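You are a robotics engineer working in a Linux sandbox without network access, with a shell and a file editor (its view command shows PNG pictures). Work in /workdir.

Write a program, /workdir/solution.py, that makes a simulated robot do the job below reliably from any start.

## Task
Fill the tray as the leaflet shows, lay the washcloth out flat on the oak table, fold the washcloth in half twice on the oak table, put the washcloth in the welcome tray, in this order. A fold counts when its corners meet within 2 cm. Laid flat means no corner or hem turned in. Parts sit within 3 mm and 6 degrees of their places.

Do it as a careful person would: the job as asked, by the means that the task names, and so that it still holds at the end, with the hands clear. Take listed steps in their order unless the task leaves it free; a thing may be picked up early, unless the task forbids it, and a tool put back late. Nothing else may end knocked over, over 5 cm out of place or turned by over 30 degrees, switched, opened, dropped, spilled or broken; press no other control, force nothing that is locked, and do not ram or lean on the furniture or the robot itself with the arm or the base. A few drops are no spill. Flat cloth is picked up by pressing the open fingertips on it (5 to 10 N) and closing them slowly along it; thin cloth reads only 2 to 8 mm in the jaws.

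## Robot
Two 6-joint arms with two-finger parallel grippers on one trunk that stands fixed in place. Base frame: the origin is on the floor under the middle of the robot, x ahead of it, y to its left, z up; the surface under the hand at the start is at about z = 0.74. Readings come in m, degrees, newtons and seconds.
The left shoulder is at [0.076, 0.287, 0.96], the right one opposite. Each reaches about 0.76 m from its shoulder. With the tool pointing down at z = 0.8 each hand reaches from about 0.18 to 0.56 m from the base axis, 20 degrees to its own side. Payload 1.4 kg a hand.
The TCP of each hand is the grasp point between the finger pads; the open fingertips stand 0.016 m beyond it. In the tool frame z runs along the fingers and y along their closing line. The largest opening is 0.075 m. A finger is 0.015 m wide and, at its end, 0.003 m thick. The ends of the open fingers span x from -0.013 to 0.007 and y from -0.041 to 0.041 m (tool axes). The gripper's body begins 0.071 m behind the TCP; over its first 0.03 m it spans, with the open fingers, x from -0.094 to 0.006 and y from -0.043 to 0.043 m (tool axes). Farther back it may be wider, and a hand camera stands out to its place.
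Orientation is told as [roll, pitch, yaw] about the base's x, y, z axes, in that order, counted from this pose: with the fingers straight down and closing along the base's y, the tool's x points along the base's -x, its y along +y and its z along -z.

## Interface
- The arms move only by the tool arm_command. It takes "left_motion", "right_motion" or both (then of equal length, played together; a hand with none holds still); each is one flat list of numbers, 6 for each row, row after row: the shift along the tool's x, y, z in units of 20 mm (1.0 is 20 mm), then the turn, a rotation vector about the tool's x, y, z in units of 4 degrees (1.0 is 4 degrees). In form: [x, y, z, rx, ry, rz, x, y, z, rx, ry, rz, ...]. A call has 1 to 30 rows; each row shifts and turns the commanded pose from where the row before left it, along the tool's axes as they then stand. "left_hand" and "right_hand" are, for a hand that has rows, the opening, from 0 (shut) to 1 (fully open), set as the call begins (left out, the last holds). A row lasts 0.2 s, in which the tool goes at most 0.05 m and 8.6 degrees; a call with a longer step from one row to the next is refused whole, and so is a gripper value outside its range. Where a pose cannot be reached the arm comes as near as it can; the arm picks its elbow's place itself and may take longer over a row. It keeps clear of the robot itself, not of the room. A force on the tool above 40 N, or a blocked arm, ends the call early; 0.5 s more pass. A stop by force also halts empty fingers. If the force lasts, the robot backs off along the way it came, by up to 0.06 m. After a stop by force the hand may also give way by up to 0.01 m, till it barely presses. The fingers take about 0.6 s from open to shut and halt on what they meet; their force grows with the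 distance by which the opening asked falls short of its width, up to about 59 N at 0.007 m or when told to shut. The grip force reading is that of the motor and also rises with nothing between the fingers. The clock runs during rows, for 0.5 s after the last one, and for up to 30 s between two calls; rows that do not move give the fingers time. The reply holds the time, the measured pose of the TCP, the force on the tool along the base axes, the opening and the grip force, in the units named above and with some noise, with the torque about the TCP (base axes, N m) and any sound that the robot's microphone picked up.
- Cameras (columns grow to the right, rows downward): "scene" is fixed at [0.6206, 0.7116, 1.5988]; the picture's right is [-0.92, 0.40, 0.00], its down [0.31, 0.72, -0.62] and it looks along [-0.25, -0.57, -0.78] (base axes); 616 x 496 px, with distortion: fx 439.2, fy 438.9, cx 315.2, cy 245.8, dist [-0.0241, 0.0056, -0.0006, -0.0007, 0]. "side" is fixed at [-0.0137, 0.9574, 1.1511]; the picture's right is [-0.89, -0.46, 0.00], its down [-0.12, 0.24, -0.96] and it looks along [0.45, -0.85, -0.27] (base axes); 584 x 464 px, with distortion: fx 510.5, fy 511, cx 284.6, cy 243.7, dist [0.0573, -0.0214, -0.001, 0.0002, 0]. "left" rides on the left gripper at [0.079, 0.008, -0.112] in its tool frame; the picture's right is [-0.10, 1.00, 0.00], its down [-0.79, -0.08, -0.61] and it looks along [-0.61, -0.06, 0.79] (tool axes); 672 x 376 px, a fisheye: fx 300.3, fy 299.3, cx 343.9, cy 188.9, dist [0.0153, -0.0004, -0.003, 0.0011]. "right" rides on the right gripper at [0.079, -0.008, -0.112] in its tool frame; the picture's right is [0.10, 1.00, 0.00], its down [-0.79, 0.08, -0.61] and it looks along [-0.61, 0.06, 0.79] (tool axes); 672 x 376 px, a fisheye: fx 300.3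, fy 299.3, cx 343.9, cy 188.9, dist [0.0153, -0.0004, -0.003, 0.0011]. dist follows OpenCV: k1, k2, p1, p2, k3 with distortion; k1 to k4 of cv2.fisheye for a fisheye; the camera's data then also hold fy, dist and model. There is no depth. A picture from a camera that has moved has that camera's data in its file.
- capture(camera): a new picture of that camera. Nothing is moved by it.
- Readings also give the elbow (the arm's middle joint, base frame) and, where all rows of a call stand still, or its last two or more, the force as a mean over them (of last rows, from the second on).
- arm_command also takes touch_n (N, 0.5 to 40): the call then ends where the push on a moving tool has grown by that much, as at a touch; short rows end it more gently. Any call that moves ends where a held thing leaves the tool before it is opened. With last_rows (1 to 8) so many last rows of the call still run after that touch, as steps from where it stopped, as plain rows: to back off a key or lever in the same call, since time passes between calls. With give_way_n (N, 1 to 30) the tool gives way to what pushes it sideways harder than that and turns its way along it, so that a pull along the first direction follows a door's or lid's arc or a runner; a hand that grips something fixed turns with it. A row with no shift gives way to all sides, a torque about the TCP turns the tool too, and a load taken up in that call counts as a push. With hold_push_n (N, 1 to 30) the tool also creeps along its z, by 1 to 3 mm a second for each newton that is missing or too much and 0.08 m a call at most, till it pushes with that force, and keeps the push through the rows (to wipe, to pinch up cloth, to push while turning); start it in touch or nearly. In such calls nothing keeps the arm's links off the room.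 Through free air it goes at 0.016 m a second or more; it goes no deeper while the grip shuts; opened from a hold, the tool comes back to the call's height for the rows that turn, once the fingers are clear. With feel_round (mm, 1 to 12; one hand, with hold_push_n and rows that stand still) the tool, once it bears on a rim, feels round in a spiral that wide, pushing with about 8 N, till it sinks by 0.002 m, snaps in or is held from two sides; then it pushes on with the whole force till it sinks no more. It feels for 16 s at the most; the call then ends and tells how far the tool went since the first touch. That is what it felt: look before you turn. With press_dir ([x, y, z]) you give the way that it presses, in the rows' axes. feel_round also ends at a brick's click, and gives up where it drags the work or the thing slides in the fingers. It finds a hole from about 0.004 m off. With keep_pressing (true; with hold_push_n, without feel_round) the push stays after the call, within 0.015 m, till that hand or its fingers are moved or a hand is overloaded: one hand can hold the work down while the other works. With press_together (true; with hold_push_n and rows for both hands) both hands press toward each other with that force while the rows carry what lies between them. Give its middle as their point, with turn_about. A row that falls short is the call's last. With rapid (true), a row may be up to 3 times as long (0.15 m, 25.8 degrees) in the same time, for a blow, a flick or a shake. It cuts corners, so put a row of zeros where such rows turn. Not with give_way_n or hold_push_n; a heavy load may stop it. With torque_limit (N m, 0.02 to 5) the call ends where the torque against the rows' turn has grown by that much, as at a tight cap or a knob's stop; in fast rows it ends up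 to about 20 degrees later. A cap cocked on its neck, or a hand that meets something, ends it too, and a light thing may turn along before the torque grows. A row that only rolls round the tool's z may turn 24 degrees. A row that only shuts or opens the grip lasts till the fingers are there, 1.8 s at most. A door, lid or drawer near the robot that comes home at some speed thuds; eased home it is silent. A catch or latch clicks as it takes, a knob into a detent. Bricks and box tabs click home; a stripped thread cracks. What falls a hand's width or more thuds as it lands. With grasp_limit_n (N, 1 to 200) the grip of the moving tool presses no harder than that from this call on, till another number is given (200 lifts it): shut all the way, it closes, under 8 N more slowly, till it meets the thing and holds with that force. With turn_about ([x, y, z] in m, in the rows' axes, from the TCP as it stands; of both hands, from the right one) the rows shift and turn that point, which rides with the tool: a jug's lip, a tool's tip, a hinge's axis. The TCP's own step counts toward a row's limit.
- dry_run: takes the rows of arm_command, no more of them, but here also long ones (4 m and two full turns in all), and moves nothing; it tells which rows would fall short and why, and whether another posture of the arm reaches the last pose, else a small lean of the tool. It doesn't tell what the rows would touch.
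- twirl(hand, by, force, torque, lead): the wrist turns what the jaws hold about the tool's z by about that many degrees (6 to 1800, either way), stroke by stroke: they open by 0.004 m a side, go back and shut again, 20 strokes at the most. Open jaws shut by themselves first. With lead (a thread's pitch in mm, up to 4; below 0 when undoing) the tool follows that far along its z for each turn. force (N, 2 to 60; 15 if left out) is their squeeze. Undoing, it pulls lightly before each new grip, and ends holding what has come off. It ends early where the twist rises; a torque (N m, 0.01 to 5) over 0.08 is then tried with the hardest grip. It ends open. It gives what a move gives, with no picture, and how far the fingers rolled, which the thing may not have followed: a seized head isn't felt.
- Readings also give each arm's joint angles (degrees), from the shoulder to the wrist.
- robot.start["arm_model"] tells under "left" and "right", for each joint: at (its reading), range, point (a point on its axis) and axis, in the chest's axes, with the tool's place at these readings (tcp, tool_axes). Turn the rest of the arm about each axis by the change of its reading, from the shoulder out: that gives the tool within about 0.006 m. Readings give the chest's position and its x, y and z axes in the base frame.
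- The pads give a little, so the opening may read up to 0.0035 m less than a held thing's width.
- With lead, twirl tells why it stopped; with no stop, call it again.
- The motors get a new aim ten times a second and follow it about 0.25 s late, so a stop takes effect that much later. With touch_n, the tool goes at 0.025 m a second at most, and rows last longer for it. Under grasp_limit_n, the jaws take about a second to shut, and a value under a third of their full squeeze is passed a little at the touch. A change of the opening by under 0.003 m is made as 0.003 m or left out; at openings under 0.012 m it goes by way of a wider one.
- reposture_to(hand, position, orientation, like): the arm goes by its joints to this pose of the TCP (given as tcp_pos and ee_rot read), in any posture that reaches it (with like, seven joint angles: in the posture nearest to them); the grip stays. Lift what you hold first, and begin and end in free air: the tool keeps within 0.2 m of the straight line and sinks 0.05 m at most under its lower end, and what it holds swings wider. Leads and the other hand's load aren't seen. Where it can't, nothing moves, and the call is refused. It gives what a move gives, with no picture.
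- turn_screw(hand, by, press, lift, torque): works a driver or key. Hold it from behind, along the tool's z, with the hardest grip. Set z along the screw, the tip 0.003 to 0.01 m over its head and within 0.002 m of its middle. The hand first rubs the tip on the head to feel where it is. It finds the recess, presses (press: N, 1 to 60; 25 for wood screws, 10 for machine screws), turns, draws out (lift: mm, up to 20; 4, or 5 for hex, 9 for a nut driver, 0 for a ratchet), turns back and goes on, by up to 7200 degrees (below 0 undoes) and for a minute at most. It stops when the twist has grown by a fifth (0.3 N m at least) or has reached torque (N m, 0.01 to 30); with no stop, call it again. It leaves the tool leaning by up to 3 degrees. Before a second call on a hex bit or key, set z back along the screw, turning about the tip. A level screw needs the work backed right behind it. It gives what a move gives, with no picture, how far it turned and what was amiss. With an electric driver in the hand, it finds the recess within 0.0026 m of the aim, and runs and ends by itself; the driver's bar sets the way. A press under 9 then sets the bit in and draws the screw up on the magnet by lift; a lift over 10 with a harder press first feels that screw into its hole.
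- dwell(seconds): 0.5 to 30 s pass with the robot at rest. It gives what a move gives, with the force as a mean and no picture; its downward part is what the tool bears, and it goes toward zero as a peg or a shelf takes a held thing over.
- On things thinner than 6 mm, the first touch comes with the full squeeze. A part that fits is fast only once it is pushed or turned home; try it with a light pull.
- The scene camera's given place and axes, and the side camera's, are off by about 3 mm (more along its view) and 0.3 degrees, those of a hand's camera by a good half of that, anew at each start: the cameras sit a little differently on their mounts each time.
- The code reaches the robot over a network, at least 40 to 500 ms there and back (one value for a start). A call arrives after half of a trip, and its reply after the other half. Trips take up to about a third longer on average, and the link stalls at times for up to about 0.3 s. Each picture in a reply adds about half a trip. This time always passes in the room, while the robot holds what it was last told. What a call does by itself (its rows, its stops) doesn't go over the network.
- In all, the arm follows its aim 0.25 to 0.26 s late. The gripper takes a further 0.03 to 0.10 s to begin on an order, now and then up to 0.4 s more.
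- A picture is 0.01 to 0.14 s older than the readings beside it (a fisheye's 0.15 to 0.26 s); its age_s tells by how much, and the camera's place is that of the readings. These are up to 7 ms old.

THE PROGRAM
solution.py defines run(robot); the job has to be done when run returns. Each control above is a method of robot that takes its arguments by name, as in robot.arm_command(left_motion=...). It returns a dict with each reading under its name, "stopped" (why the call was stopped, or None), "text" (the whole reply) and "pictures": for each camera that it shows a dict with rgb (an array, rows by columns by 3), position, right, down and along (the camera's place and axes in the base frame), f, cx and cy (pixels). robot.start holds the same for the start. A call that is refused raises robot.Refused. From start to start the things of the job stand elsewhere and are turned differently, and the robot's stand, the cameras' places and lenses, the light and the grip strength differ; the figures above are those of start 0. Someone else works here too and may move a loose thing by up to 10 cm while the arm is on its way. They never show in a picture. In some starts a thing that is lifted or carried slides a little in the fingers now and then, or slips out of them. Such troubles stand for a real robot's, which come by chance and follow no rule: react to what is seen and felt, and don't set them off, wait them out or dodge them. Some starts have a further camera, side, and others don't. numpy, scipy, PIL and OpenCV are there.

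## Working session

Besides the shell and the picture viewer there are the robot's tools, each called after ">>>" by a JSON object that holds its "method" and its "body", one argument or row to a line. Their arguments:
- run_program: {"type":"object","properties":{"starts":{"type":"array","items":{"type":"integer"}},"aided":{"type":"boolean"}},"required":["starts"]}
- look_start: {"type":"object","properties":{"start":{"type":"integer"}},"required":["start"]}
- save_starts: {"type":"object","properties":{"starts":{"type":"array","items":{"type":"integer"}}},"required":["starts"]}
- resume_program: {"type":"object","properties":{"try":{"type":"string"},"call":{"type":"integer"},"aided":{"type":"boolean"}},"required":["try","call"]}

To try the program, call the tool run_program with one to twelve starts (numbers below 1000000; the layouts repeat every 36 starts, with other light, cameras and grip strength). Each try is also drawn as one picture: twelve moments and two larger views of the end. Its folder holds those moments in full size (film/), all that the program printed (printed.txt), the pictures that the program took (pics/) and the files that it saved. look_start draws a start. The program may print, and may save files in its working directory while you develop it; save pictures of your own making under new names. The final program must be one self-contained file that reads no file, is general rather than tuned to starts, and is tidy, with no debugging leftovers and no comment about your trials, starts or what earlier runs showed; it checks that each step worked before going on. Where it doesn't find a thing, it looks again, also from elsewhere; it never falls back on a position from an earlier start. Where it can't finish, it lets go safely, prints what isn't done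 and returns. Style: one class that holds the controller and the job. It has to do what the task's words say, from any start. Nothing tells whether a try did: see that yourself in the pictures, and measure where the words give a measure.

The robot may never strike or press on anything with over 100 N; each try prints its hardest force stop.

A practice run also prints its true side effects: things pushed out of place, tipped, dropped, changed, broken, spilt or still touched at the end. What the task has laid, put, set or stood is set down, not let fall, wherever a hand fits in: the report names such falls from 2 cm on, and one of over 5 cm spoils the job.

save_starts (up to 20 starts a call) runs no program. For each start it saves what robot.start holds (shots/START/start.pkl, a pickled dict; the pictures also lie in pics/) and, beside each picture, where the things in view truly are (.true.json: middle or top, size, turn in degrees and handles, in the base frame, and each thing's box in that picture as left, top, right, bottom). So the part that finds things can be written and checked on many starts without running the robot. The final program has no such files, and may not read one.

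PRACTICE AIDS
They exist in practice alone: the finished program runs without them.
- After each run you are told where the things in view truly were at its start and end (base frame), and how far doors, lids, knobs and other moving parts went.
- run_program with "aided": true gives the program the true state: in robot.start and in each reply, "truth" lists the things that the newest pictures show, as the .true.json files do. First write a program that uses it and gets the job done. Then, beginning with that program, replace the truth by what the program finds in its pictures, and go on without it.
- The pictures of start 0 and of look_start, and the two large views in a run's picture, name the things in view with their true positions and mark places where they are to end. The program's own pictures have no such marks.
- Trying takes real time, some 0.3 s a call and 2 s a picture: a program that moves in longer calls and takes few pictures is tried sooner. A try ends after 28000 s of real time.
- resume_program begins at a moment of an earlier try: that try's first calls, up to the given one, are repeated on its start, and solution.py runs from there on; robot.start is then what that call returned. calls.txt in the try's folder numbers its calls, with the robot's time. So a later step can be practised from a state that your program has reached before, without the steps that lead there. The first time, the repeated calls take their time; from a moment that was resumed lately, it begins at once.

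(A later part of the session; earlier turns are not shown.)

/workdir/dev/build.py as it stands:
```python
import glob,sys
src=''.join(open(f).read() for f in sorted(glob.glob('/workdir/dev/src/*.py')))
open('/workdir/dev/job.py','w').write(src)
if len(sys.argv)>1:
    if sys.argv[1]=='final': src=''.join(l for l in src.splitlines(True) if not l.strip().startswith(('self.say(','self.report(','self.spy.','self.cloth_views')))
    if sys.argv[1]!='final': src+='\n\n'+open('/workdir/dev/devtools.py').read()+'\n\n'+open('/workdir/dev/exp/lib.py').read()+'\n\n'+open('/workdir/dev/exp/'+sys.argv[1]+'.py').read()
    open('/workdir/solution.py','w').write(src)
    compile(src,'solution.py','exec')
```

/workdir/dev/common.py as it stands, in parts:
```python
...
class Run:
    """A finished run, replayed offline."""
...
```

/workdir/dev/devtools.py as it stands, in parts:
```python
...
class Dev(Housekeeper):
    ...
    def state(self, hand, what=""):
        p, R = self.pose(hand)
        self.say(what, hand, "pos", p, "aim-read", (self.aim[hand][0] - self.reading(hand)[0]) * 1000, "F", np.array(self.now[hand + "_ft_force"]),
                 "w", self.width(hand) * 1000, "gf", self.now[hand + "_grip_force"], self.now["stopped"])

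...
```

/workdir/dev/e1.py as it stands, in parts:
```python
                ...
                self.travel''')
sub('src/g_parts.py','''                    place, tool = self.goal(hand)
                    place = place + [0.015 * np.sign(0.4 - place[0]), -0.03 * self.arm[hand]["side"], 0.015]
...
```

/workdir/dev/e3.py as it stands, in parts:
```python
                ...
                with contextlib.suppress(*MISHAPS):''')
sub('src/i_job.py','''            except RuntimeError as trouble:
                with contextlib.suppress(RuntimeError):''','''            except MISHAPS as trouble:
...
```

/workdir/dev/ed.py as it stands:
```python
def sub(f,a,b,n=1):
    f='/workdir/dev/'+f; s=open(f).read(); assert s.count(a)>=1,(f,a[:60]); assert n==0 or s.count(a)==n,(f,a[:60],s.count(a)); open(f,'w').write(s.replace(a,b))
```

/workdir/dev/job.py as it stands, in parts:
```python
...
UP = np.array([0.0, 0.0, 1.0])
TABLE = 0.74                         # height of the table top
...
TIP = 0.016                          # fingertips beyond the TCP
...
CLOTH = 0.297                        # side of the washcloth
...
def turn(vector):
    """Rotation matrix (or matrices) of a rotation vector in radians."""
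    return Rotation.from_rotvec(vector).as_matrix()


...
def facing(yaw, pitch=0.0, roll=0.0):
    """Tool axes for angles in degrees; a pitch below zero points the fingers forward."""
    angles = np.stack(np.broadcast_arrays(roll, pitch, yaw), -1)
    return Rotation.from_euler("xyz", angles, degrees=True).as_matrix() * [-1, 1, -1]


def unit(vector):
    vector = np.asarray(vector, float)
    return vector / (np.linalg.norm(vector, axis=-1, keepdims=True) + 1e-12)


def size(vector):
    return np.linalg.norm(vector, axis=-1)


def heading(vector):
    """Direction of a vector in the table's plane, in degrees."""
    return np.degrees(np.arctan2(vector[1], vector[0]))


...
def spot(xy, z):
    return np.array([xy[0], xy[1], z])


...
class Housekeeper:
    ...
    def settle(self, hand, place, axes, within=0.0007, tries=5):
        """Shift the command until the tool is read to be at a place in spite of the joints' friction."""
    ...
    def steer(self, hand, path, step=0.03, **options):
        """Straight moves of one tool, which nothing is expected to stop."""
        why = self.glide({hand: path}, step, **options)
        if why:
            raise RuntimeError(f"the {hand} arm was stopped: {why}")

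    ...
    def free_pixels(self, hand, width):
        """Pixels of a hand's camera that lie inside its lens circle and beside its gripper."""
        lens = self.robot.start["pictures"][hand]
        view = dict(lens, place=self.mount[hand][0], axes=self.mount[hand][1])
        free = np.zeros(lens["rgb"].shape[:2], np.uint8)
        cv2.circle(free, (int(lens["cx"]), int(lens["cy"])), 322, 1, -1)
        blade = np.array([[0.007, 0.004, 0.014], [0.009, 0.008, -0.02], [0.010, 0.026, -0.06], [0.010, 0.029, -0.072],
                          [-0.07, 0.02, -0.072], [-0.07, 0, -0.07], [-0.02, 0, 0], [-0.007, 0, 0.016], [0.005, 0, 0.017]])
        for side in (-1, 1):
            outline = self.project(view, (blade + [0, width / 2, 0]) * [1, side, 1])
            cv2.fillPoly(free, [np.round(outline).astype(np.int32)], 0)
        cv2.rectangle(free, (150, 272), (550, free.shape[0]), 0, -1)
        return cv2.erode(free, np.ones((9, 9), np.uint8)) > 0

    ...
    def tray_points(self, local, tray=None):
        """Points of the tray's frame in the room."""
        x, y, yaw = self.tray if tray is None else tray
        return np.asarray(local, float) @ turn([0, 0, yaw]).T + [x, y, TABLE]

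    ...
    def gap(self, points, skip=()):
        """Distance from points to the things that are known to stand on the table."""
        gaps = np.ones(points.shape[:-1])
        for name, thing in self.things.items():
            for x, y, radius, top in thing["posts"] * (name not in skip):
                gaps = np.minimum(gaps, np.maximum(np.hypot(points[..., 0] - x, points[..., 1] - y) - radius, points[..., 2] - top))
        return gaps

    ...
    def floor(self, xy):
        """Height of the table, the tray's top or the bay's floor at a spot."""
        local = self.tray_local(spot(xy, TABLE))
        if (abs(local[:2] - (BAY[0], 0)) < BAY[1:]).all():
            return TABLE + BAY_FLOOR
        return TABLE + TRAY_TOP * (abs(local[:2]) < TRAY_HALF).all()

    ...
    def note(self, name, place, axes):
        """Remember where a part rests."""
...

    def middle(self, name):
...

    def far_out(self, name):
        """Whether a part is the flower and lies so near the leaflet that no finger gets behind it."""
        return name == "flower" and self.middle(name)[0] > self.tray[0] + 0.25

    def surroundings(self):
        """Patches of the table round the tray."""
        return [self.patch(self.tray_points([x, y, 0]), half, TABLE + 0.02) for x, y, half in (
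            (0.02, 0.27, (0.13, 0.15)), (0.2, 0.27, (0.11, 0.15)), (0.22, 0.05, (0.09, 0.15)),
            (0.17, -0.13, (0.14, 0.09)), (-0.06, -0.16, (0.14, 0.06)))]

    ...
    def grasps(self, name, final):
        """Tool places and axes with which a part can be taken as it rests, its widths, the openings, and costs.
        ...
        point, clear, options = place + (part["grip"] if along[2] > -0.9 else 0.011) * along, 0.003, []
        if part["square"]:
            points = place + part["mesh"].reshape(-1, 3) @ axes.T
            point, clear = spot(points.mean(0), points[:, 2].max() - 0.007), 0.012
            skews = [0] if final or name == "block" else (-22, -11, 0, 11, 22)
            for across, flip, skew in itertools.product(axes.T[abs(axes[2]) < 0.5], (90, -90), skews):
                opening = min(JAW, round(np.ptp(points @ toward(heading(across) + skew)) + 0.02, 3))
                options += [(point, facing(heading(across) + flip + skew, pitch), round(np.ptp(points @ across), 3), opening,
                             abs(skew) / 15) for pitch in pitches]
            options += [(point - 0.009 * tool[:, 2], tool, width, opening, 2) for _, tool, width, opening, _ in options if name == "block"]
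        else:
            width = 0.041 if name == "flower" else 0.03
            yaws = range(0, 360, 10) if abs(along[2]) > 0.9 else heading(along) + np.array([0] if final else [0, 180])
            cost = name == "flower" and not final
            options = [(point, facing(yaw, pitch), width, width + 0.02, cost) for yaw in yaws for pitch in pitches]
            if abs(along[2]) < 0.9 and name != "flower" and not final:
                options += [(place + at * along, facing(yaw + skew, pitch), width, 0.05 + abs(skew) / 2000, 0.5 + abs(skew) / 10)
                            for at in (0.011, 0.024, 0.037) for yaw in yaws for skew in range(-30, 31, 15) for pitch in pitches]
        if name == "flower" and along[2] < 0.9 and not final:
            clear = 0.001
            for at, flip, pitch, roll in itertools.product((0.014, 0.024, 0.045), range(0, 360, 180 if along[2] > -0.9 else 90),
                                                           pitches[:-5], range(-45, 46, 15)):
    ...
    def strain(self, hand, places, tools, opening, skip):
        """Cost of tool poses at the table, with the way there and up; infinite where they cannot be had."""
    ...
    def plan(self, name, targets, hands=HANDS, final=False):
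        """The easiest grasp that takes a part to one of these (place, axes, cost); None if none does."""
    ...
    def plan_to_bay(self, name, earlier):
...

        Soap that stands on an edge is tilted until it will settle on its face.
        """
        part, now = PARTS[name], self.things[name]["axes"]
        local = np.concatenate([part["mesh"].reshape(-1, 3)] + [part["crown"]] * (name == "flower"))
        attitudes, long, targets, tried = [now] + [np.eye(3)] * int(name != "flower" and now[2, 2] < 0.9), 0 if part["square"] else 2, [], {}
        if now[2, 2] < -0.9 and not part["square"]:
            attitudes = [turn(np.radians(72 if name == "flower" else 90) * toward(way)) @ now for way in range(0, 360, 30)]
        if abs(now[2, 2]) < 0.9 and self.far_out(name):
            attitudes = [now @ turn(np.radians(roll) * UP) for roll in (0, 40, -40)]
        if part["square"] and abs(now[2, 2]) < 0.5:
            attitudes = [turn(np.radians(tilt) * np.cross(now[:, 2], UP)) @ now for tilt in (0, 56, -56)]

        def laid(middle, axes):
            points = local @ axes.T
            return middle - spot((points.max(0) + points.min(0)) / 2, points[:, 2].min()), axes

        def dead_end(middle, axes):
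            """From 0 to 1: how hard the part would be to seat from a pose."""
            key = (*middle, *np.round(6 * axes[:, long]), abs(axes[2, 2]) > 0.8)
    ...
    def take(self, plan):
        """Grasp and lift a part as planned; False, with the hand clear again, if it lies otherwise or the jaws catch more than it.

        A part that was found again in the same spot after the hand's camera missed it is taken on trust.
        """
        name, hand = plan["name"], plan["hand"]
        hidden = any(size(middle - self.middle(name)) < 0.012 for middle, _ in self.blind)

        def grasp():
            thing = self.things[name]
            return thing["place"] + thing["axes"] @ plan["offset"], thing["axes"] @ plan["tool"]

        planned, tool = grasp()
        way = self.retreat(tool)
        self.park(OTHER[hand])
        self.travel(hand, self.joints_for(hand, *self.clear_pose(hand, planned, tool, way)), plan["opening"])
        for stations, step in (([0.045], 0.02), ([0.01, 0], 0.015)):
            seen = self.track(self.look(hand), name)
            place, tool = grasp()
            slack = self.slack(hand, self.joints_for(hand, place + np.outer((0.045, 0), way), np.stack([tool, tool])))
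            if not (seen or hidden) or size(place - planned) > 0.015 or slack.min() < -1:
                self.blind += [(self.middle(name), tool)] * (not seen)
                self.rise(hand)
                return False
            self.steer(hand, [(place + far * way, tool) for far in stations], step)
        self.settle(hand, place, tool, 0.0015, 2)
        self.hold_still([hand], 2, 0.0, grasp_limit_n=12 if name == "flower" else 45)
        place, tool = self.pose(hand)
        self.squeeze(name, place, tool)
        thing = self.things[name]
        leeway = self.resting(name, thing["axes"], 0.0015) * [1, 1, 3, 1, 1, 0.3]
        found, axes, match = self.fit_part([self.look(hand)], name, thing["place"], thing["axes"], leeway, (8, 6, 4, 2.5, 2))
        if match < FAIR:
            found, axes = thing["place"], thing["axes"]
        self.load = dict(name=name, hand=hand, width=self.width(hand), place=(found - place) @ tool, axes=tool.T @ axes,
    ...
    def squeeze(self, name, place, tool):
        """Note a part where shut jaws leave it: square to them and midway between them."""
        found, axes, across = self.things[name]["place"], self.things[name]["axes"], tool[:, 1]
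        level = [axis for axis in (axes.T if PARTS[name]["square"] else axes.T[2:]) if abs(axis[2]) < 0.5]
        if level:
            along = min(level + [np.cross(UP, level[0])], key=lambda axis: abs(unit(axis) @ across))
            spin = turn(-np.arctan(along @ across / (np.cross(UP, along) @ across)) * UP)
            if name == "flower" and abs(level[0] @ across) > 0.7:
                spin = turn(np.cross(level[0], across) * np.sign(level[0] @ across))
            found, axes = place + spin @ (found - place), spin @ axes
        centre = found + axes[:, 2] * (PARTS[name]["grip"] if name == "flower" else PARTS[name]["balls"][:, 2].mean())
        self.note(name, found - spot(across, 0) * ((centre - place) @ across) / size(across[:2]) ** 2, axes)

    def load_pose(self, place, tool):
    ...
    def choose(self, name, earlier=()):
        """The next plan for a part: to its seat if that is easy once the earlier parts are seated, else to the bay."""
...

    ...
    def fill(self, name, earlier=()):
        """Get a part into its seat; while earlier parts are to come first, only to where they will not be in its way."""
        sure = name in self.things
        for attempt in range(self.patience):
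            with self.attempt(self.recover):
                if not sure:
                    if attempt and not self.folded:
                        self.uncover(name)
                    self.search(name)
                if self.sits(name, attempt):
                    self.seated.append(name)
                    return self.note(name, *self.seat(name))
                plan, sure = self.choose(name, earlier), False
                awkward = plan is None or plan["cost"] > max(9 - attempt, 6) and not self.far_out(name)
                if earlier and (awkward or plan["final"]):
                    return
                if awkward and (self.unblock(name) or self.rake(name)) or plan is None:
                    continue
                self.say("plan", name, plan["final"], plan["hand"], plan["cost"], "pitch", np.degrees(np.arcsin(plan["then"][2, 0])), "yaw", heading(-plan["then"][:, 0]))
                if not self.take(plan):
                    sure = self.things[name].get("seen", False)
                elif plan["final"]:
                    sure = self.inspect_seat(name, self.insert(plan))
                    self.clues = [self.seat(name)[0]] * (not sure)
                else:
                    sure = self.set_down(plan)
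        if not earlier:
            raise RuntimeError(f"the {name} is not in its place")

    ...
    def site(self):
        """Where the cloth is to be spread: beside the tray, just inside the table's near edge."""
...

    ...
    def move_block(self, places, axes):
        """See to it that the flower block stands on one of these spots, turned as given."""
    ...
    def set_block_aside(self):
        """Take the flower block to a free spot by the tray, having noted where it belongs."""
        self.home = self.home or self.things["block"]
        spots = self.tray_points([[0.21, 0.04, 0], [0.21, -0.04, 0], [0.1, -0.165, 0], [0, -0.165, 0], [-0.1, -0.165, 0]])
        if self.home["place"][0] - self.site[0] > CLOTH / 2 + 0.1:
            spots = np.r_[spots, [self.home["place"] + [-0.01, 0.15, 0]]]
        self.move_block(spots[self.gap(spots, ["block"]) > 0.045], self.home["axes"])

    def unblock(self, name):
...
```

View /workdir/v/p71.png

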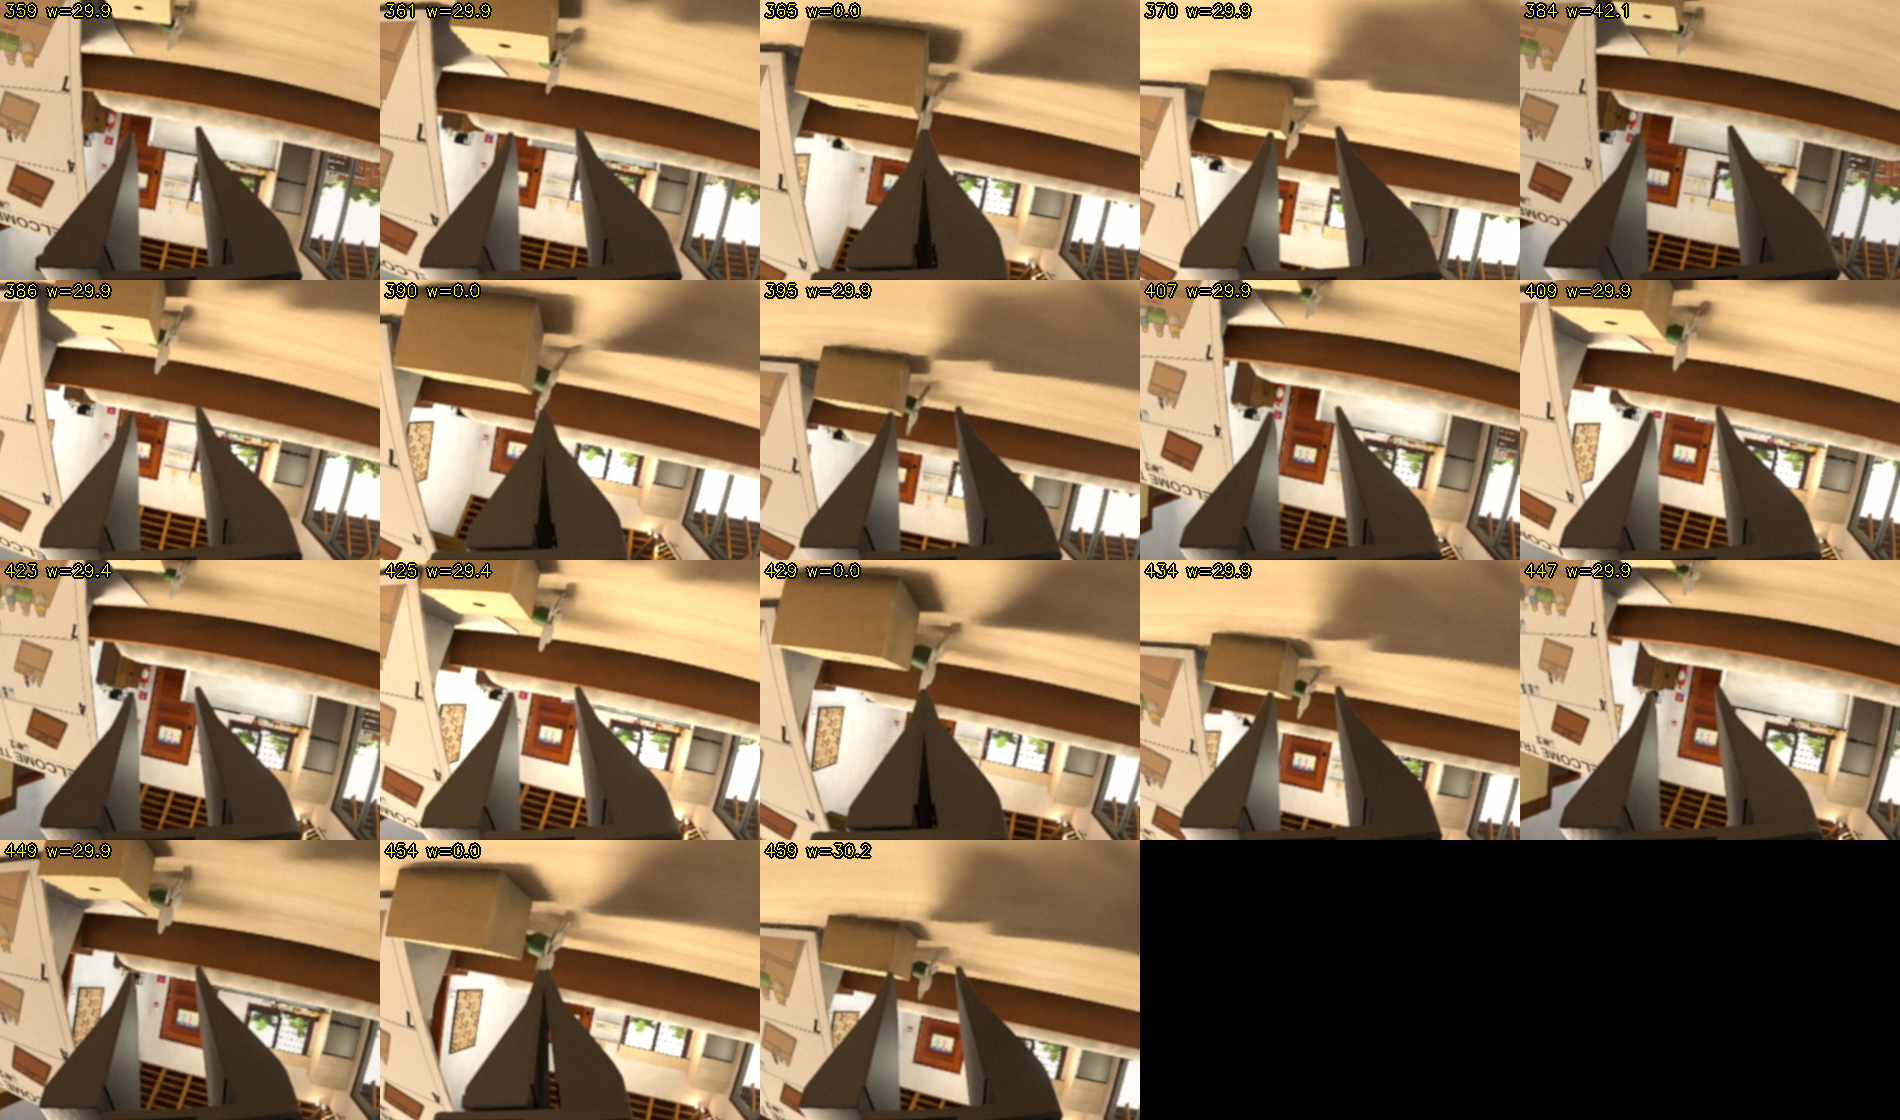

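```bash
cd /workdir/dev; cat devtools.py; ls exp; grep -l -i "resume\|restore" exp/*.py | head; sed -n 335,345p ../runs/080_start71/calls.txt
```

```text
import pickle, time, traceback, copy
NAMES = {'yellow flask': 'monoi flask', 'pink flask': 'lotion flask', 'blue flask': 'bath salts flask', 'vase': 'bud vase', 'flower': 'tiare flower', 'soap': 'guest soap', 'block': 'flower block'}
HALF = {'vase': .024, 'flower': .0335, 'soap': .012, 'block': .014}


def view_truth(H, name):
    T = H.spy.log[-1].get("truth") or {}
    if NAMES[name] in T and "welcome tray" in H.spy.truth:
        t = H.spy.truth["welcome tray"]
        return H.tray_points((np.array(T[NAMES[name]]["centre"]) - spot(t["centre"], TABLE)) @ turn([0, 0, np.radians(t["yaw"] + 90)]))



RESUME = None
PASSIVE = False


class Spy:
    """Development only: logs every call."""

    def __init__(self, robot):
        self.inner, self.start, self.log, self.calls = robot, robot.start, [], 0
        self.truth = {}
        self.note(robot.start)

    def note(self, reply):
        fresh = {t["name"] + (" top" if "top" in t else ""): t for t in reply.get("truth") or []}
        self.truth.update(fresh)
        return fresh

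    def __getattr__(self, name):
        def call(**args):
            self.calls += 1
            try:
                reply = getattr(self.inner, name)(**args)
            except Exception as error:
                self.log.append(dict(n=self.calls, kind=name, args=args, error=str(error)))
                raise
            self.log.append(dict(n=self.calls, kind=name, args=args, truth=self.note(reply),
                                 reply={k: v for k, v in reply.items() if k not in ("pictures", "truth", "arm_model")}))
            return reply
        call.__name__ = name
        return self.inner.Refused if name == "Refused" else call


class Dev(Housekeeper):
    def __init__(self, robot):
        spy = Spy(robot)
        self.spy, self.tag = spy, ""
        self.notes = open("notes.txt", "w")
        self.first_truth = robot.start.get("truth")
        super().__init__(spy)

    def say(self, *what):
        text = " ".join(np.array2string(w, precision=4, suppress_small=True, max_line_width=200) if isinstance(w, np.ndarray)
                        else f"{w:.4g}" if isinstance(w, float) else str(w) for w in what)
        print(f"[{self.spy.calls} t={self.now['t']:.0f}]", text, file=self.notes, flush=True)

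    def look(self, camera):
        view = super().look(camera)
        self.spy.log[-1].update(tag=self.tag, flaw={h: f.copy() for h, f in self.flaw.items()}, width=view.get("width"),
                                tray=None if self.tray is None else np.array(self.tray), camera=camera, mind=self.mind())
        view["n"] = self.spy.calls
        return view

    def mind(self):
        return copy.deepcopy({k: v for k, v in self.__dict__.items() if k in ("things", "seated", "load", "busy", "tray", "site", "edge")})

    def take(self, plan):
        self.tag = "take " + plan["name"]
        return super().take(plan)

    def insert(self, plan):
        self.tag = "seat " + plan["name"]
        return super().insert(plan)

    def set_down(self, plan, **k):
        self.tag = "lay " + plan["name"]
        return super().set_down(plan, **k)

    def flatten(self):
        self.tag = "flatten"
        return super().flatten()

    def survey(self):
        self.tag = "survey"
        super().survey()
        self.say("missing", [n for n in PARTS if n not in self.things])

    def stow(self):
        print("folded", spread_of(self)[-1], "t", round(self.now["t"]), end=" ")
        self.tag = "stow"
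        super().stow()
        print("stowed", spread_of(self)[-1], end=" ")

    def clear_site(self):
        if not PASSIVE: self.look("scene")
        print("parts", *[self.true_offset(n).astype(int) for n in ORDER], "t", round(self.now["t"]), end=" ")
        self.tag = "clear"
        return super().clear_site()

    def put_block_back(self):
        self.tag = "tidy"
        return super().put_block_back()

    def smooth(self, *a):
        done = super().smooth(*a)
        self.say("smooth", done)
        return done

    def fold_over(self, *a):
        self.tag = "fold1"
        return super().fold_over(*a)

    def fold_across(self, *a):
        self.tag = "fold2"
        return super().fold_across(*a)

    def true_offset(self, name):
        """truth: centre of a part from its seat, mm, and tilt"""
        T = self.spy.truth
        if NAMES[name] not in T: return None
        t = T["welcome tray"]
        c = (np.array(T[NAMES[name]]["centre"]) - spot(t["centre"], TABLE)) @ turn([0, 0, np.radians(t["yaw"] + 90)])
        return np.r_[(c - PARTS[name]["seat"] - HALF.get(name, .039) * UP) * 1000, T[NAMES[name]]["tilt"]].round()

    def sink(self, hand, depth):
        before = self.true_offset(self.load["name"]) if self.load and self.tag[:4] == "seat" else None
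        super().sink(hand, depth)
        if before is not None: self.say("   true", before, "->", self.true_offset(self.load["name"]))

    def search(self, name):
        self.tag = "search " + name
        self.say("search", name)
        return super().search(name)

    def track(self, view, name, *a):
        was = self.things[name]["place"]
        ok = super().track(view, name, *a)
        t = view_truth(self, name)
        self.say("  track", name, ok, ((self.things[name]["place"] - was) * 1000).round(1), "err", None if t is None else ((self.things[name]["place"] + self.things[name]["axes"][:, 2] * HALF.get(name, 0.039) - t) * 1000).round(1))
        return ok

    def check_load(self, *views):
        was = dict(self.load)
        ok = super().check_load(*views)
        self.say("  load", len(views), ((self.load["place"] - was["place"]) * 1000).round(1), np.degrees(twist(self.load["axes"] @ was["axes"].T)).round(1), "w", self.width(was["hand"]) * 1000, "" if ok else "POOR")
        return ok

    def play(self, tracks, grip=None, **options):
        mind, first = self.mind(), len(self.spy.log)
        result = super().play(tracks, grip, **options)
        self.spy.log[first].update(mind=mind)
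        self.spy.log[-1].update(tag=self.tag, aim=dict(self.aim), pose={h: self.pose(h) for h in HANDS})
        return result

    def own(self, p):
        t, tray = self.frames
        return self.tray_points((np.array(p, float) - spot(t["centre"], TABLE)) @ turn([0, 0, np.radians(t["yaw"] + 90)]), tray)

    def get_bearings(self):
        views = super().get_bearings()
        self.frames = self.spy.truth["welcome tray"], self.tray.copy()
        return views

    def corners(self, camera="scene"):
        if not PASSIVE: self.look(camera)
        return self.own(self.spy.truth["washcloth"]["own_corners"])

    def report(self, what, outline=None, *more):
        C = self.corners()
        if outline is not None:
            self.spy.log[-1].update(outline=outline, cloth_views=[v["n"] for v in self.cloth_views])
        self.spy.log[-1].update(report=what, corners=C)
        self.say(what, *more, "open", self.spy.truth["washcloth"]["lies_open"], "area", "" if outline is None else enclosed(outline) / CLOTH ** 2,
                 ((C - [0, 0, TABLE]) * 1000).round().astype(int).tolist())

    def state(self, hand, what=""):
        p, R = self.pose(hand)
        self.say(what, hand, "pos", p, "aim-read", (self.aim[hand][0] - self.reading(hand)[0]) * 1000, "F", np.array(self.now[hand + "_ft_force"]),
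                 "w", self.width(hand) * 1000, "gf", self.now[hand + "_grip_force"], self.now["stopped"])

    def dump(self):
        state = {k: v for k, v in self.__dict__.items() if k not in ("robot", "spy", "notes", "now")}
        pickle.dump(dict(log=self.spy.log, state=state, start={k: v for k, v in self.spy.start.items()}), open("log.pkl", "wb"))
        print("cpu", round(time.process_time()), "MB", __import__("resource").getrusage(0).ru_maxrss // 1024, "t", self.now["t"], "calls", self.spy.calls)

    def restore(self, run, call):
        old = pickle.load(open(f"/workdir/runs/{run}/log.pkl", "rb"))
        self.spy.start = old["start"]
        self.spy.truth = {}
        for key in ("arm", "mount", "flaw", "tray", "sightings", "first_truth", "oak", "backdrop", "frames"):
            if key in old["state"]:
                setattr(self, key, old["state"][key])
        self.__dict__.update([e for e in old["log"] if e["n"] <= call + 1 and "mind" in e][-1]["mind"] if "oak" in old["state"] else {})
        self.aim = dict([e for e in old["log"] if e["n"] <= call and "aim" in e][-1]["aim"])
        self.spy.log = [dict(e, kind="old " + e["kind"]) for e in old["log"] if e["n"] <= call]


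def run(robot):
    if RESUME:
        first, now = pickle.load(open(f"/workdir/runs/{RESUME[0]}/log.pkl", "rb"))["start"], robot.start

        class Shim:
            start = first

            def __getattr__(self, name):
                return getattr(robot, name)
        keeper = Dev(Shim())
        keeper.now = now
        keeper.restore(*RESUME)
        keeper.spy.calls = RESUME[1]
    else:
        keeper = Dev(robot)
    try:
        experiment(keeper)
    except Exception:
        print("\n".join(l for l in traceback.format_exc().splitlines() if not l.startswith("    "))[-500:])
    finally:
        keeper.dump()
all.py
anchor.py
blk.py
c1.py
c2.py
c3.py
cloth.py
f1.py
f2.py
far.py
flw.py
i1.py
lib.py
look1.py
p1.py
p2.py
parts.py
peel.py
probe.py
refold.py
rel.py
rep.py
s1.py
scoop.py
stowtest.py
sync.py
v1.py
v2.py
v3.py
v4.py
v5.py
v6.py
v7.py
v8.py
exp/c1.py
exp/c2.py
exp/c3.py
exp/f1.py
exp/f2.py
exp/i1.py
exp/p1.py
exp/p2.py
exp/rel.py
exp/s1.py
335 747.3 s arm_command
336 747.5 s capture
337 748.5 s arm_command
338 749.5 s arm_command
339 750.7 s arm_command
340 752.1 s arm_command
341 752.2 s capture
342 753.4 s arm_command
343 757.8 s reposture_to
344 760.6 s arm_command
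345 761.5 s reposture_to
```

```bash
cd /workdir/dev; sed -n 118,252p src/b_arm.py; sed -n 140,227p src/d_plan.py
```

```text
    def goal(self, hand):
        """True pose that the tool is commanded to."""
        return self.true_pose(hand, self.solve(hand, *self.aim[hand]))

    def width(self, hand):
        return self.now[hand + "_gripper_width"]

    # ------------------------------------------------------------------ motion

    @contextlib.contextmanager
    def attempt(self, remedy):
        """A piece of work after whose failure the remedy is applied, so that it can be tried again."""
        try:
            yield
        except MISHAPS as trouble:
            self.say("TROUBLE", trouble)
            for _ in range(2):
                with contextlib.suppress(*MISHAPS):
                    return remedy()

    @contextlib.contextmanager
    def at_work(self, hands):
        """A while in which these hands stay where they are, and neither make way nor go to look."""
        self.busy = set(hands)
        try:
            yield
        finally:
            self.busy = set()

    @staticmethod
    def strides(places, axes, step, degrees):
        """How many rows of this length and turn it takes from each pose to the next."""
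        spins = np.degrees(size(twist(axes[1:] @ axes[:-1].transpose(0, 2, 1))))
        return np.maximum(size(np.diff(places, axis=0)) / step, spins / degrees)

    @staticmethod
    def resample(marks, stations, track, **options):
        return np.stack([np.interp(marks, stations, column, **options) for column in track.T], 1)

    def play(self, tracks, grip=None, **options):
        """Run joint tracks of one or both hands as rows; returns why it stopped early, if it did."""
        count, strides, poses = max(len(track) for track in tracks.values()), [], {}
        tracks = {hand: np.vstack([self.solve(hand, *self.aim[hand]), track] + [track[-1]] * (count - len(track))) for hand, track in tracks.items()}
        for hand, track in tracks.items():
            self.last_moved = hand
            if self.slack(hand, track[-1]) < 0:
                raise RuntimeError(f"a pose is beyond the {hand} arm")
            strides.append(self.strides(*self.chain(hand, track)[:2], 0.046, 8))
        marks = np.concatenate([k + np.linspace(0, 1, int(stride) + 2)[1:] for k, stride in enumerate(np.max(strides, 0))])
        for hand, track in tracks.items():
            poses[hand] = list(zip(*self.chain(hand, self.resample(marks, np.arange(count + 1), track))[:2]))
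        for hand, width in (grip or {}).items():
            options[hand + "_hand"] = float(np.clip(width / JAW, 0, 1))
        for first in range(0, len(marks), 30):
            aim = dict(self.aim)
            for hand in tracks:
                rows = []
                for place, axes in poses[hand][first:first + 30]:
                    was, old = aim[hand]
                    rows += [*(old.T @ (place - was) / 0.02), *(np.degrees(twist(old.T @ axes)) / 4)]
                    aim[hand] = place, axes
                options[hand + "_motion"] = [round(float(value), 5) for value in rows]
            try:
                self.now, self.aim = self.robot.arm_command(**options), aim
            except self.robot.Refused as refusal:
                raise RuntimeError(f"a move was refused: {refusal}") from refusal
            short = {key.split()[0]: text for key, text in self.now.items() if "out of reach" in key}
            why = self.now["stopped"] or min(short.values(), default=None)
            if why:
                for hand in HANDS if self.now["stopped"] else tracks:
                    self.adrift.add(hand)
                    self.aim[hand] = self.reading(hand) if self.now["stopped"] else poses[hand][first + int(why.split()[1]) - 1]
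                    if hand in short and "other arm" not in short[hand]:
                        self.shunned[hand].append(self.solve(hand, *self.aim[hand]))
                return why
        return None

    def anchor(self, hand):
        """In free air, command a hand anew to where it stands if its command is in doubt, as after a stop of either arm."""
        if hand in self.adrift or size(self.aim[hand][0] - self.reading(hand)[0]) > 0.007:
            place, turned, joints = (self.now[hand + key] for key in ("_tcp_pos", "_ee_rot", "_joint angles"))
            self.aim[hand] = self.reading(hand)
            with contextlib.suppress(self.robot.Refused):
                self.now = self.robot.reposture_to(hand=hand, position=list(place), orientation=list(turned), like=list(joints))
                self.adrift.discard(hand)

    def lines(self, paths, step, stray):
        """Joint tracks that take one or both tools, in step, on straight lines through true poses, or within stray of them."""
        was = {hand: self.goal(hand) for hand in paths}
        tracks = {hand: [] for hand in paths}
        for leg in zip(*paths.values()):
            shifts = {hand: (np.asarray(place, float) - was[hand][0], twist(was[hand][1].T @ (was[hand][1] if axes is None else axes)))
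                      for hand, (place, axes) in zip(paths, leg)}
            count = max(max(size(shift) / step, np.degrees(size(spin)) / min(7.5, 400 * step)) for shift, spin in shifts.values())
            share = np.linspace(0, 1, int(count) + 2)[1:, None]
            for hand, (shift, spin) in shifts.items():
                places, turns = was[hand][0] + share * shift, was[hand][1] @ turn(share * spin)
                tracks[hand].append(self.within_range(hand, self.joints_for(hand, places, turns)))
                if size(self.true_pose(hand, tracks[hand][-1])[0] - places).max() > stray:
                    raise RuntimeError(f"a straight move is beyond the {hand} arm")
                was[hand] = places[-1], turns[-1]
        return {hand: np.concatenate(track) for hand, track in tracks.items()}

    def glide(self, paths, step=0.03, grip=None, rest=0, stray=0.012, **options):
        """Straight moves of one or both tools through lists of true poses."""
        tracks = self.lines(paths, step, stray)
        for hand, track in tracks.items():
            tracks[hand] = np.concatenate([track] + [track[-1:]] * rest)
        return self.play(tracks, None if grip is None else dict.fromkeys(paths, grip), **options)

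    def move(self, hand, place, axes=None, step=0.03, **options):
        return self.glide({hand: [(place, axes)]}, step, **options)

    def hold_still(self, hands, rows=1, width=None, **options):
        """Rows without a move, for the jaws or for pressing."""
        tracks = {hand: np.array([self.within_range(hand, self.solve(hand, *self.aim[hand]))] * rows) for hand in hands}
        return self.play(tracks, None if width is None else dict.fromkeys(hands, width), **options)

    def settle(self, hand, place, axes, within=0.0007, tries=5):
        """Shift the command until the tool is read to be at a place in spite of the joints' friction."""
        for _ in range(tries):
            miss = place - self.pose(hand)[0]
            if size(miss[:2]) < within and abs(miss[2]) < 2.5 * within:
                return
            aim = self.goal(hand)[0]
            if size(aim + miss - place) > 0.012:
                return
            self.steer(hand, [(aim + 0.4 * miss, axes), (aim + 0.8 * miss, axes)])

    def steer(self, hand, path, step=0.03, **options):
        """Straight moves of one tool, which nothing is expected to stop."""
        why = self.glide({hand: path}, step, **options)
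        if why:
            raise RuntimeError(f"the {hand} arm was stopped: {why}")
        pixels = dice.permutation(np.argwhere(free[::4, ::4]))[:count, ::-1] * 4.0
        out = heading(middle - self.arm[hand]["base"])
        tilt = facing(out, dice.uniform(-60, 25, count), dice.uniform(-35, 35, count))
        axes = tilt @ turn(dice.uniform(-2, 2, count)[:, None] * UP)
        sight = ((axes @ facing_axes) @ self.rays(lens, pixels)[..., None])[..., 0]
        far = dice.uniform(0.85, 1.5, count)
        q = self.joints_for(hand, middle - sight * (distance * far)[:, None] - axes @ offset, axes)
        cost = abs(np.degrees(np.arccos(-sight[:, 2])) - slant) / 40 + abs(np.log(far)) * 1.5
        cost += abs(q - self.joints(hand)).max(1) * 0.1
        for view in unlike:
            cost += np.clip(1 - size(sight - unit(middle - view["place"])) / differ, 0, 1) * differ / 0.6
            if view["camera"] == hand:
                cost += 0.5 * np.clip(1 - abs(q[:, 5] - view["q"][5]), 0, 1)
        usable = self.slack(hand, q) > 4
        if not usable.any():
            return np.inf, None, 0.0
        q, cost = q[usable], cost[usable]
        place, axes = self.camera_pose(hand, *self.true_pose(hand, q))
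        shown = self.sample(free, self.project(dict(lens, place=place[:, None], axes=axes), points)).mean(1)
        cost += 4 * (1 - shown)
        order = np.argsort(cost)[:300]
        line = middle + unit(place[order] - middle)[:, None] * np.arange(0.04, 0.2, 0.015)[:, None]
        blocked = self.gap(line)
        if OTHER[hand] in self.busy:
            balls, radii = self.body(OTHER[hand], self.joints(OTHER[hand]), self.width(OTHER[hand]))
            blocked = np.minimum(blocked, (size(line[..., None, :] - balls) - radii).min(-1))
        cost[order] += 1.5 * ramp(blocked.min(1), 0.015, 0)
        order = order[self.room(hand, q[order], JAW, skip=["arm"] * (OTHER[hand] not in self.busy)) > 0.02]
        order = order[np.argsort(cost[order])]
        return (cost[order[0]], q[order[0]], shown[order[0]]) if len(order) else (np.inf, None, 0.0)

    def observe(self, hands, points, distance, slant=0.0, unlike=(), differ=0.6):
        """Take the better placed of these hands to where its camera shows the points, and look; None if neither can."""
        for _ in range(3):
            options = {hand: self.vantage(hand, points, distance, slant, unlike, differ) for hand in hands if hand not in self.busy}
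            hand = min(options, key=lambda hand: options[hand][0] + 0.2 * (hand != self.last_moved))
            _, q, shown = options[hand]
            if shown < 0.3:
                break
            try:
                if OTHER[hand] not in self.busy:
                    self.park(OTHER[hand])
                self.travel(hand, q, JAW)
                return self.look(hand)
            except RuntimeError:
                self.shunned[hand].append(q)
        return None

    @staticmethod
    def patch(middle, half, z=TABLE):
        """Points that span a level square or rectangle."""
        return spot(middle, z) + np.array(list(itertools.product((-1, 0, 1), (-1, 0, 1), [0]))) * spot(np.ones(2) * half, 0)

    def find_tray(self):
        """Rough pose of the tray, from the first pictures or else from a look round."""
        views = [self.view_of(name, picture) for name, picture in self.robot.start["pictures"].items() if name != "side"]
        self.tray = self.spot_tray(*views)
        for hand, y in (("right", -0.25), ("left", 0.1), ("right", -0.45)):
            if self.tray is None:
                view = self.observe([hand], self.patch((0.45, y), 0.2), 0.45, 15)
                self.tray = view and self.spot_tray(view)
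        if self.tray is None:
            raise RuntimeError("the tray is not to be seen")

    def get_bearings(self):
        """Look at the tray from many postures of each arm, to learn where it is and how the arms err."""
        self.find_tray()
        self.backdrop = self.tray[0] + 0.34
        views = []
        for hand in ("right", "left"):
            fitted = []
            for attempt in range(12):
                outline = self.tray_points([[x, y, TRAY_TOP] for x in (-0.14, 0, 0.14) for y in (-0.1, 0, 0.1)])
                view = self.observe([hand], outline, (0.3, 0.22)[attempt % 2], (20, 35, 10)[attempt % 3], fitted)
                if view is None:
                    continue
                if not self.sightings:
                    rough = self.spot_tray(view)
                    self.tray = self.tray if rough is None else rough
                if self.learn_from(view, 3 if fitted else 7) is not None:
                    self.calibrate()
                    fitted.append(view)
                if len(fitted) == 6:
                    break
            else:
                raise RuntimeError(f"the {hand} camera cannot make out the tray")
            views += fitted
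        return [self.view_of(view["camera"], view) for view in views]
```

```bash
cd /workdir/dev; rm -rf src_try1; cp -r src src_try1; cp src_ctx20/*.py src/; python3 - <<'E'
from ed import sub
sub('src/g_parts.py','''                             abs(skew) / 15) for pitch in pitches]
        else:
''','''                             abs(skew) / 15) for pitch in pitches]
                if name == "block" and not skew:
                    tools = [facing(heading(across) + flip + yaw, pitch) for yaw in (-10, 0, 10) for pitch in range(-58, -45, 2)]
                    options += [(point - 0.009 * tool[:, 2], tool, 0.044, 0.07, 2.5) for tool in tools]
        else:
''')
sub('src/g_parts.py','''                for side in (-1, 1):
                    tool = turn(np.radians(skew) * UP) @ facing(heading(along) + 90 * side, 0, -15 * side) @ turn([0, np.radians(pitch), 0])
                    options += [(point - 0.022 * tool[:, 2] + 0.002 * UP, tool, 0.005, 0.04, 3 + abs(skew) / 15)] * (roll == 0)
''','''            for flip, pitch, roll in itertools.product((0, 180) if along[2] > -0.9 else [], range(-45, 46, 5), np.r_[-72:-53:3, 54:73:3]):
                tool = turn(np.radians(roll) * along) @ facing(heading(along) + flip, pitch)
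                tip = spot(place + 0.04 * along, self.floor(place) + 0.005) + 0.009 * unit(spot(tool[:, 2], 0))
                if self.scoops(tool):
                    options.append((tip - TIP * tool[:, 2] + 0.013 * tool[:, 1] * np.sign(tool[2, 1]), tool, 0.005, 0.026, 3 + abs(pitch) / 30))
''')
sub('src/g_parts.py','''    @staticmethod
    def retreat(tools):
''','''    @staticmethod
    def scoops(tool):
        """Whether a tool lies on its side, so that its lower finger has to slide along the table to get under a part."""
        return abs(tool[2, 1]) > 0.75

    @staticmethod
    def retreat(tools):
''')
sub('src/g_parts.py','''            return thing["place"] + thing["axes"] @ plan["offset"], thing["axes"] @ plan["tool"]
''','''            return thing["place"] + thing["axes"] @ plan["offset"] - slide, thing["axes"] @ plan["tool"]
''')
sub('src/g_parts.py','''        hidden = any(size(middle - self.middle(name)) < 0.012 for middle, _ in self.blind)
''','''        hidden = any(size(middle - self.middle(name)) < 0.012 for middle, _ in self.blind)
        tool = self.things[name]["axes"] @ plan["tool"]
        slide = 0.028 * unit(spot(tool[:, 2], 0)) * self.scoops(tool)
''')
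sub('src/g_parts.py','''        self.settle(hand, place, tool, 0.0015, 2)
''','''        if slide.any():
            self.steer(hand, [(place - 0.007 * UP, tool), (place - 0.007 * UP + slide, tool)], 0.005)
        else:
            self.settle(hand, place, tool, 0.0015, 2)
''')
sub('src/g_parts.py','''        self.note(name, found - spot(across, 0) * ((centre - place) @ across) / size(across[:2]) ** 2, axes)
''','''        shove = across if self.scoops(tool) else spot(across, 0)
        self.note(name, found - shove * ((centre - place) @ across) / (shove @ across), axes)
''')
sub('src/g_parts.py','''        if part["square"] and abs(now[2, 2]) < 0.5:
            attitudes = [turn(np.radians(tilt)''','''        if abs(now[2, 2]) < 0.9 and self.far_out(name):
            attitudes = [now @ turn(np.radians(roll) * UP) for roll in (0, 55, -55)]
        if part["square"] and abs(now[2, 2]) < 0.5:
            attitudes = [turn(np.radians(tilt)''')
sub('src/g_parts.py','''    def surroundings(self):
''','''    def far_out(self, name):
        """Whether a part is the flower and lies so near the leaflet that no finger gets behind it."""
        return name == "flower" and self.middle(name)[0] > self.tray[0] + 0.25

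    def surroundings(self):
''')
sub('src/g_parts.py','''                awkward = plan is None or plan["cost"] > max(9 - attempt, 6)
''','''                awkward = plan is None or plan["cost"] > max(9 - attempt, 6) and not self.far_out(name)
''')
sub('src/i_job.py','''        self.move_block(spots[self.gap(spots, ["block"]) > 0.045], self.home["axes"])
''','''        if self.home["place"][0] - self.site[0] > CLOTH / 2 + 0.1:
            spots = np.r_[spots, [self.home["place"] + [-0.01, 0.22, 0]]]
        self.move_block(spots[self.gap(spots, ["block"]) > 0.045], self.home["axes"])
''')
E
python3 build.py; cmp ../solution.py final_v2.py && echo final-in-place; cat > t165.py <<'E'
from common import *
import job as jb, time
from job import *
for run in ('080_start71','080_start575','080_start35'):
    R=Run(run); H=R.H; H.blind=[]; H.edge=R.state['edge']
    t,tray=R.state['frames']
    own=lambda p:H.tray_points((np.array(p,float)-spot(t['centre'],TABLE))@turn([0,0,np.radians(t['yaw']+90)]),tray)
    H.tray=tray; H.things={}; H.seated=[]
    B=own([.699,.09,.74]); BA=turn(np.radians(-4)*UP); ax=turn(np.radians(87)*UP)@turn([0,np.radians(75),0]); F=spot(own([.751,.08,.751])-.0335*ax[:,2],.7428)
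    H.note('flower',F,ax)
    print(run,B,F)
    for dx in (0,.005,.01,.015):
        H.note('block',B+[dx,0,0],BA)
        p=H.plan('block',[(B+[dx-.01,.22,0],BA,0)]); print('  block',dx,p and (p['cost'].round(1),np.degrees(np.arccos(-p['then'][2,2])).round()),end=';')
    H.note('block',B+[-.01,.22,0],BA); print()
    for dx,yaw in [(0,0),(.005,0),(.01,0),(.015,0),(0,10),(0,-10)]:
        H.note('flower',F+[dx,0,0],turn(np.radians(yaw)*UP)@ax)
        places,tools,widths,openings,costs=H.grasps('flower',False)
        c=costs+H.strain('left',places,tools,openings,['flower']); k=c.argmin()
        print('  ',dx,yaw,np.isfinite(c).sum(),c.min().round(1),places[k],'pitch',np.degrees(np.arccos(-tools[k][2,2])).round(),'yaw',heading(tools[k][:,2]).round(),'x',tools[k][:,0])
    H.note('flower',F,ax); p=H.choose('flower'); print('  ',p and (p['cost'].round(1),p['place'],p['then'][:,2]))
E
python3 t165.py
```

```text
final-in-place
080_start71 [0.705 0.088 0.74 ] [0.755 0.046 0.743]
  block 0 (np.float64(4.8), np.float64(50.0));  block 0.005 (np.float64(5.4), np.float64(50.0));  block 0.01 (np.float64(6.8), np.float64(52.0));  block 0.015 None;
   0 0 43 3.7 [0.755 0.082 0.763] pitch 69.0 yaw -14.0 x [-0.296 -0.94  -0.173]
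   0.005 0 29 4.3 [0.76  0.082 0.762] pitch 70.0 yaw -8.0 x [-0.215 -0.955 -0.203]
   0.01 0 16 5.5 [0.765 0.081 0.762] pitch 71.0 yaw -3.0 x [-0.134 -0.964 -0.232]
   0.015 0 0 inf [0.774 0.107 0.759] pitch 55.0 yaw 87.0 x [-0.03  -0.573 -0.819]
   0 10 67 3.5 [0.749 0.082 0.763] pitch 69.0 yaw -4.0 x [-0.128 -0.977 -0.173]
   0 -10 24 4.6 [0.761 0.08  0.762] pitch 73.0 yaw -8.0 x [-0.217 -0.941 -0.259]
   (np.float64(6.7), array([ 0.367, -0.214,  0.748]), array([ 0.395, -0.283, -0.874]))
080_start575 [0.704 0.089 0.74 ] [0.755 0.047 0.743]
  block 0 (np.float64(4.1), np.float64(50.0));  block 0.005 (np.float64(5.1), np.float64(50.0));  block 0.01 (np.float64(6.6), np.float64(52.0));  block 0.015 (np.float64(7.2), np.float64(52.0));
   0 0 45 3.6 [0.755 0.083 0.763] pitch 69.0 yaw -14.0 x [-0.296 -0.94  -0.173]
   0.005 0 32 4.1 [0.759 0.083 0.762] pitch 70.0 yaw -8.0 x [-0.215 -0.955 -0.203]
   0.01 0 17 5.2 [0.764 0.083 0.762] pitch 70.0 yaw -8.0 x [-0.215 -0.955 -0.203]
   0.015 0 0 inf [0.773 0.108 0.759] pitch 55.0 yaw 87.0 x [-0.03  -0.573 -0.819]
   0 10 74 3.5 [0.749 0.083 0.763] pitch 66.0 yaw -3.0 x [-0.123 -0.979 -0.16 ]
   0 -10 27 4.4 [0.76  0.081 0.762] pitch 73.0 yaw -8.0 x [-0.217 -0.941 -0.259]
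   (np.float64(6.6), array([ 0.366, -0.213,  0.748]), array([ 0.373, -0.204, -0.905]))
080_start35 [0.707 0.086 0.74 ] [0.757 0.043 0.743]
  block 0 (np.float64(5.1), np.float64(50.0));  block 0.005 (np.float64(6.6), np.float64(52.0));  block 0.01 (np.float64(7.1), np.float64(52.0));  block 0.015 None;
   0 0 28 4.6 [0.757 0.08  0.762] pitch 70.0 yaw -8.0 x [-0.215 -0.955 -0.203]
   0.005 0 8 6.1 [0.762 0.08  0.762] pitch 70.0 yaw -8.0 x [-0.215 -0.955 -0.203]
   0.01 0 0 inf [0.771 0.105 0.759] pitch 55.0 yaw 87.0 x [-0.03  -0.573 -0.819]
   0.015 0 0 inf [0.776 0.105 0.759] pitch 55.0 yaw 87.0 x [-0.03  -0.573 -0.819]
   0 10 47 3.6 [0.751 0.08  0.763] pitch 69.0 yaw -4.0 x [-0.128 -0.977 -0.173]
   0 -10 3 6.1 [0.764 0.08  0.763] pitch 68.0 yaw -29.0 x [0.527 0.838 0.141]
   (np.float64(7.3), array([ 0.368, -0.214,  0.748]), array([ 0.373, -0.204, -0.905]))
```

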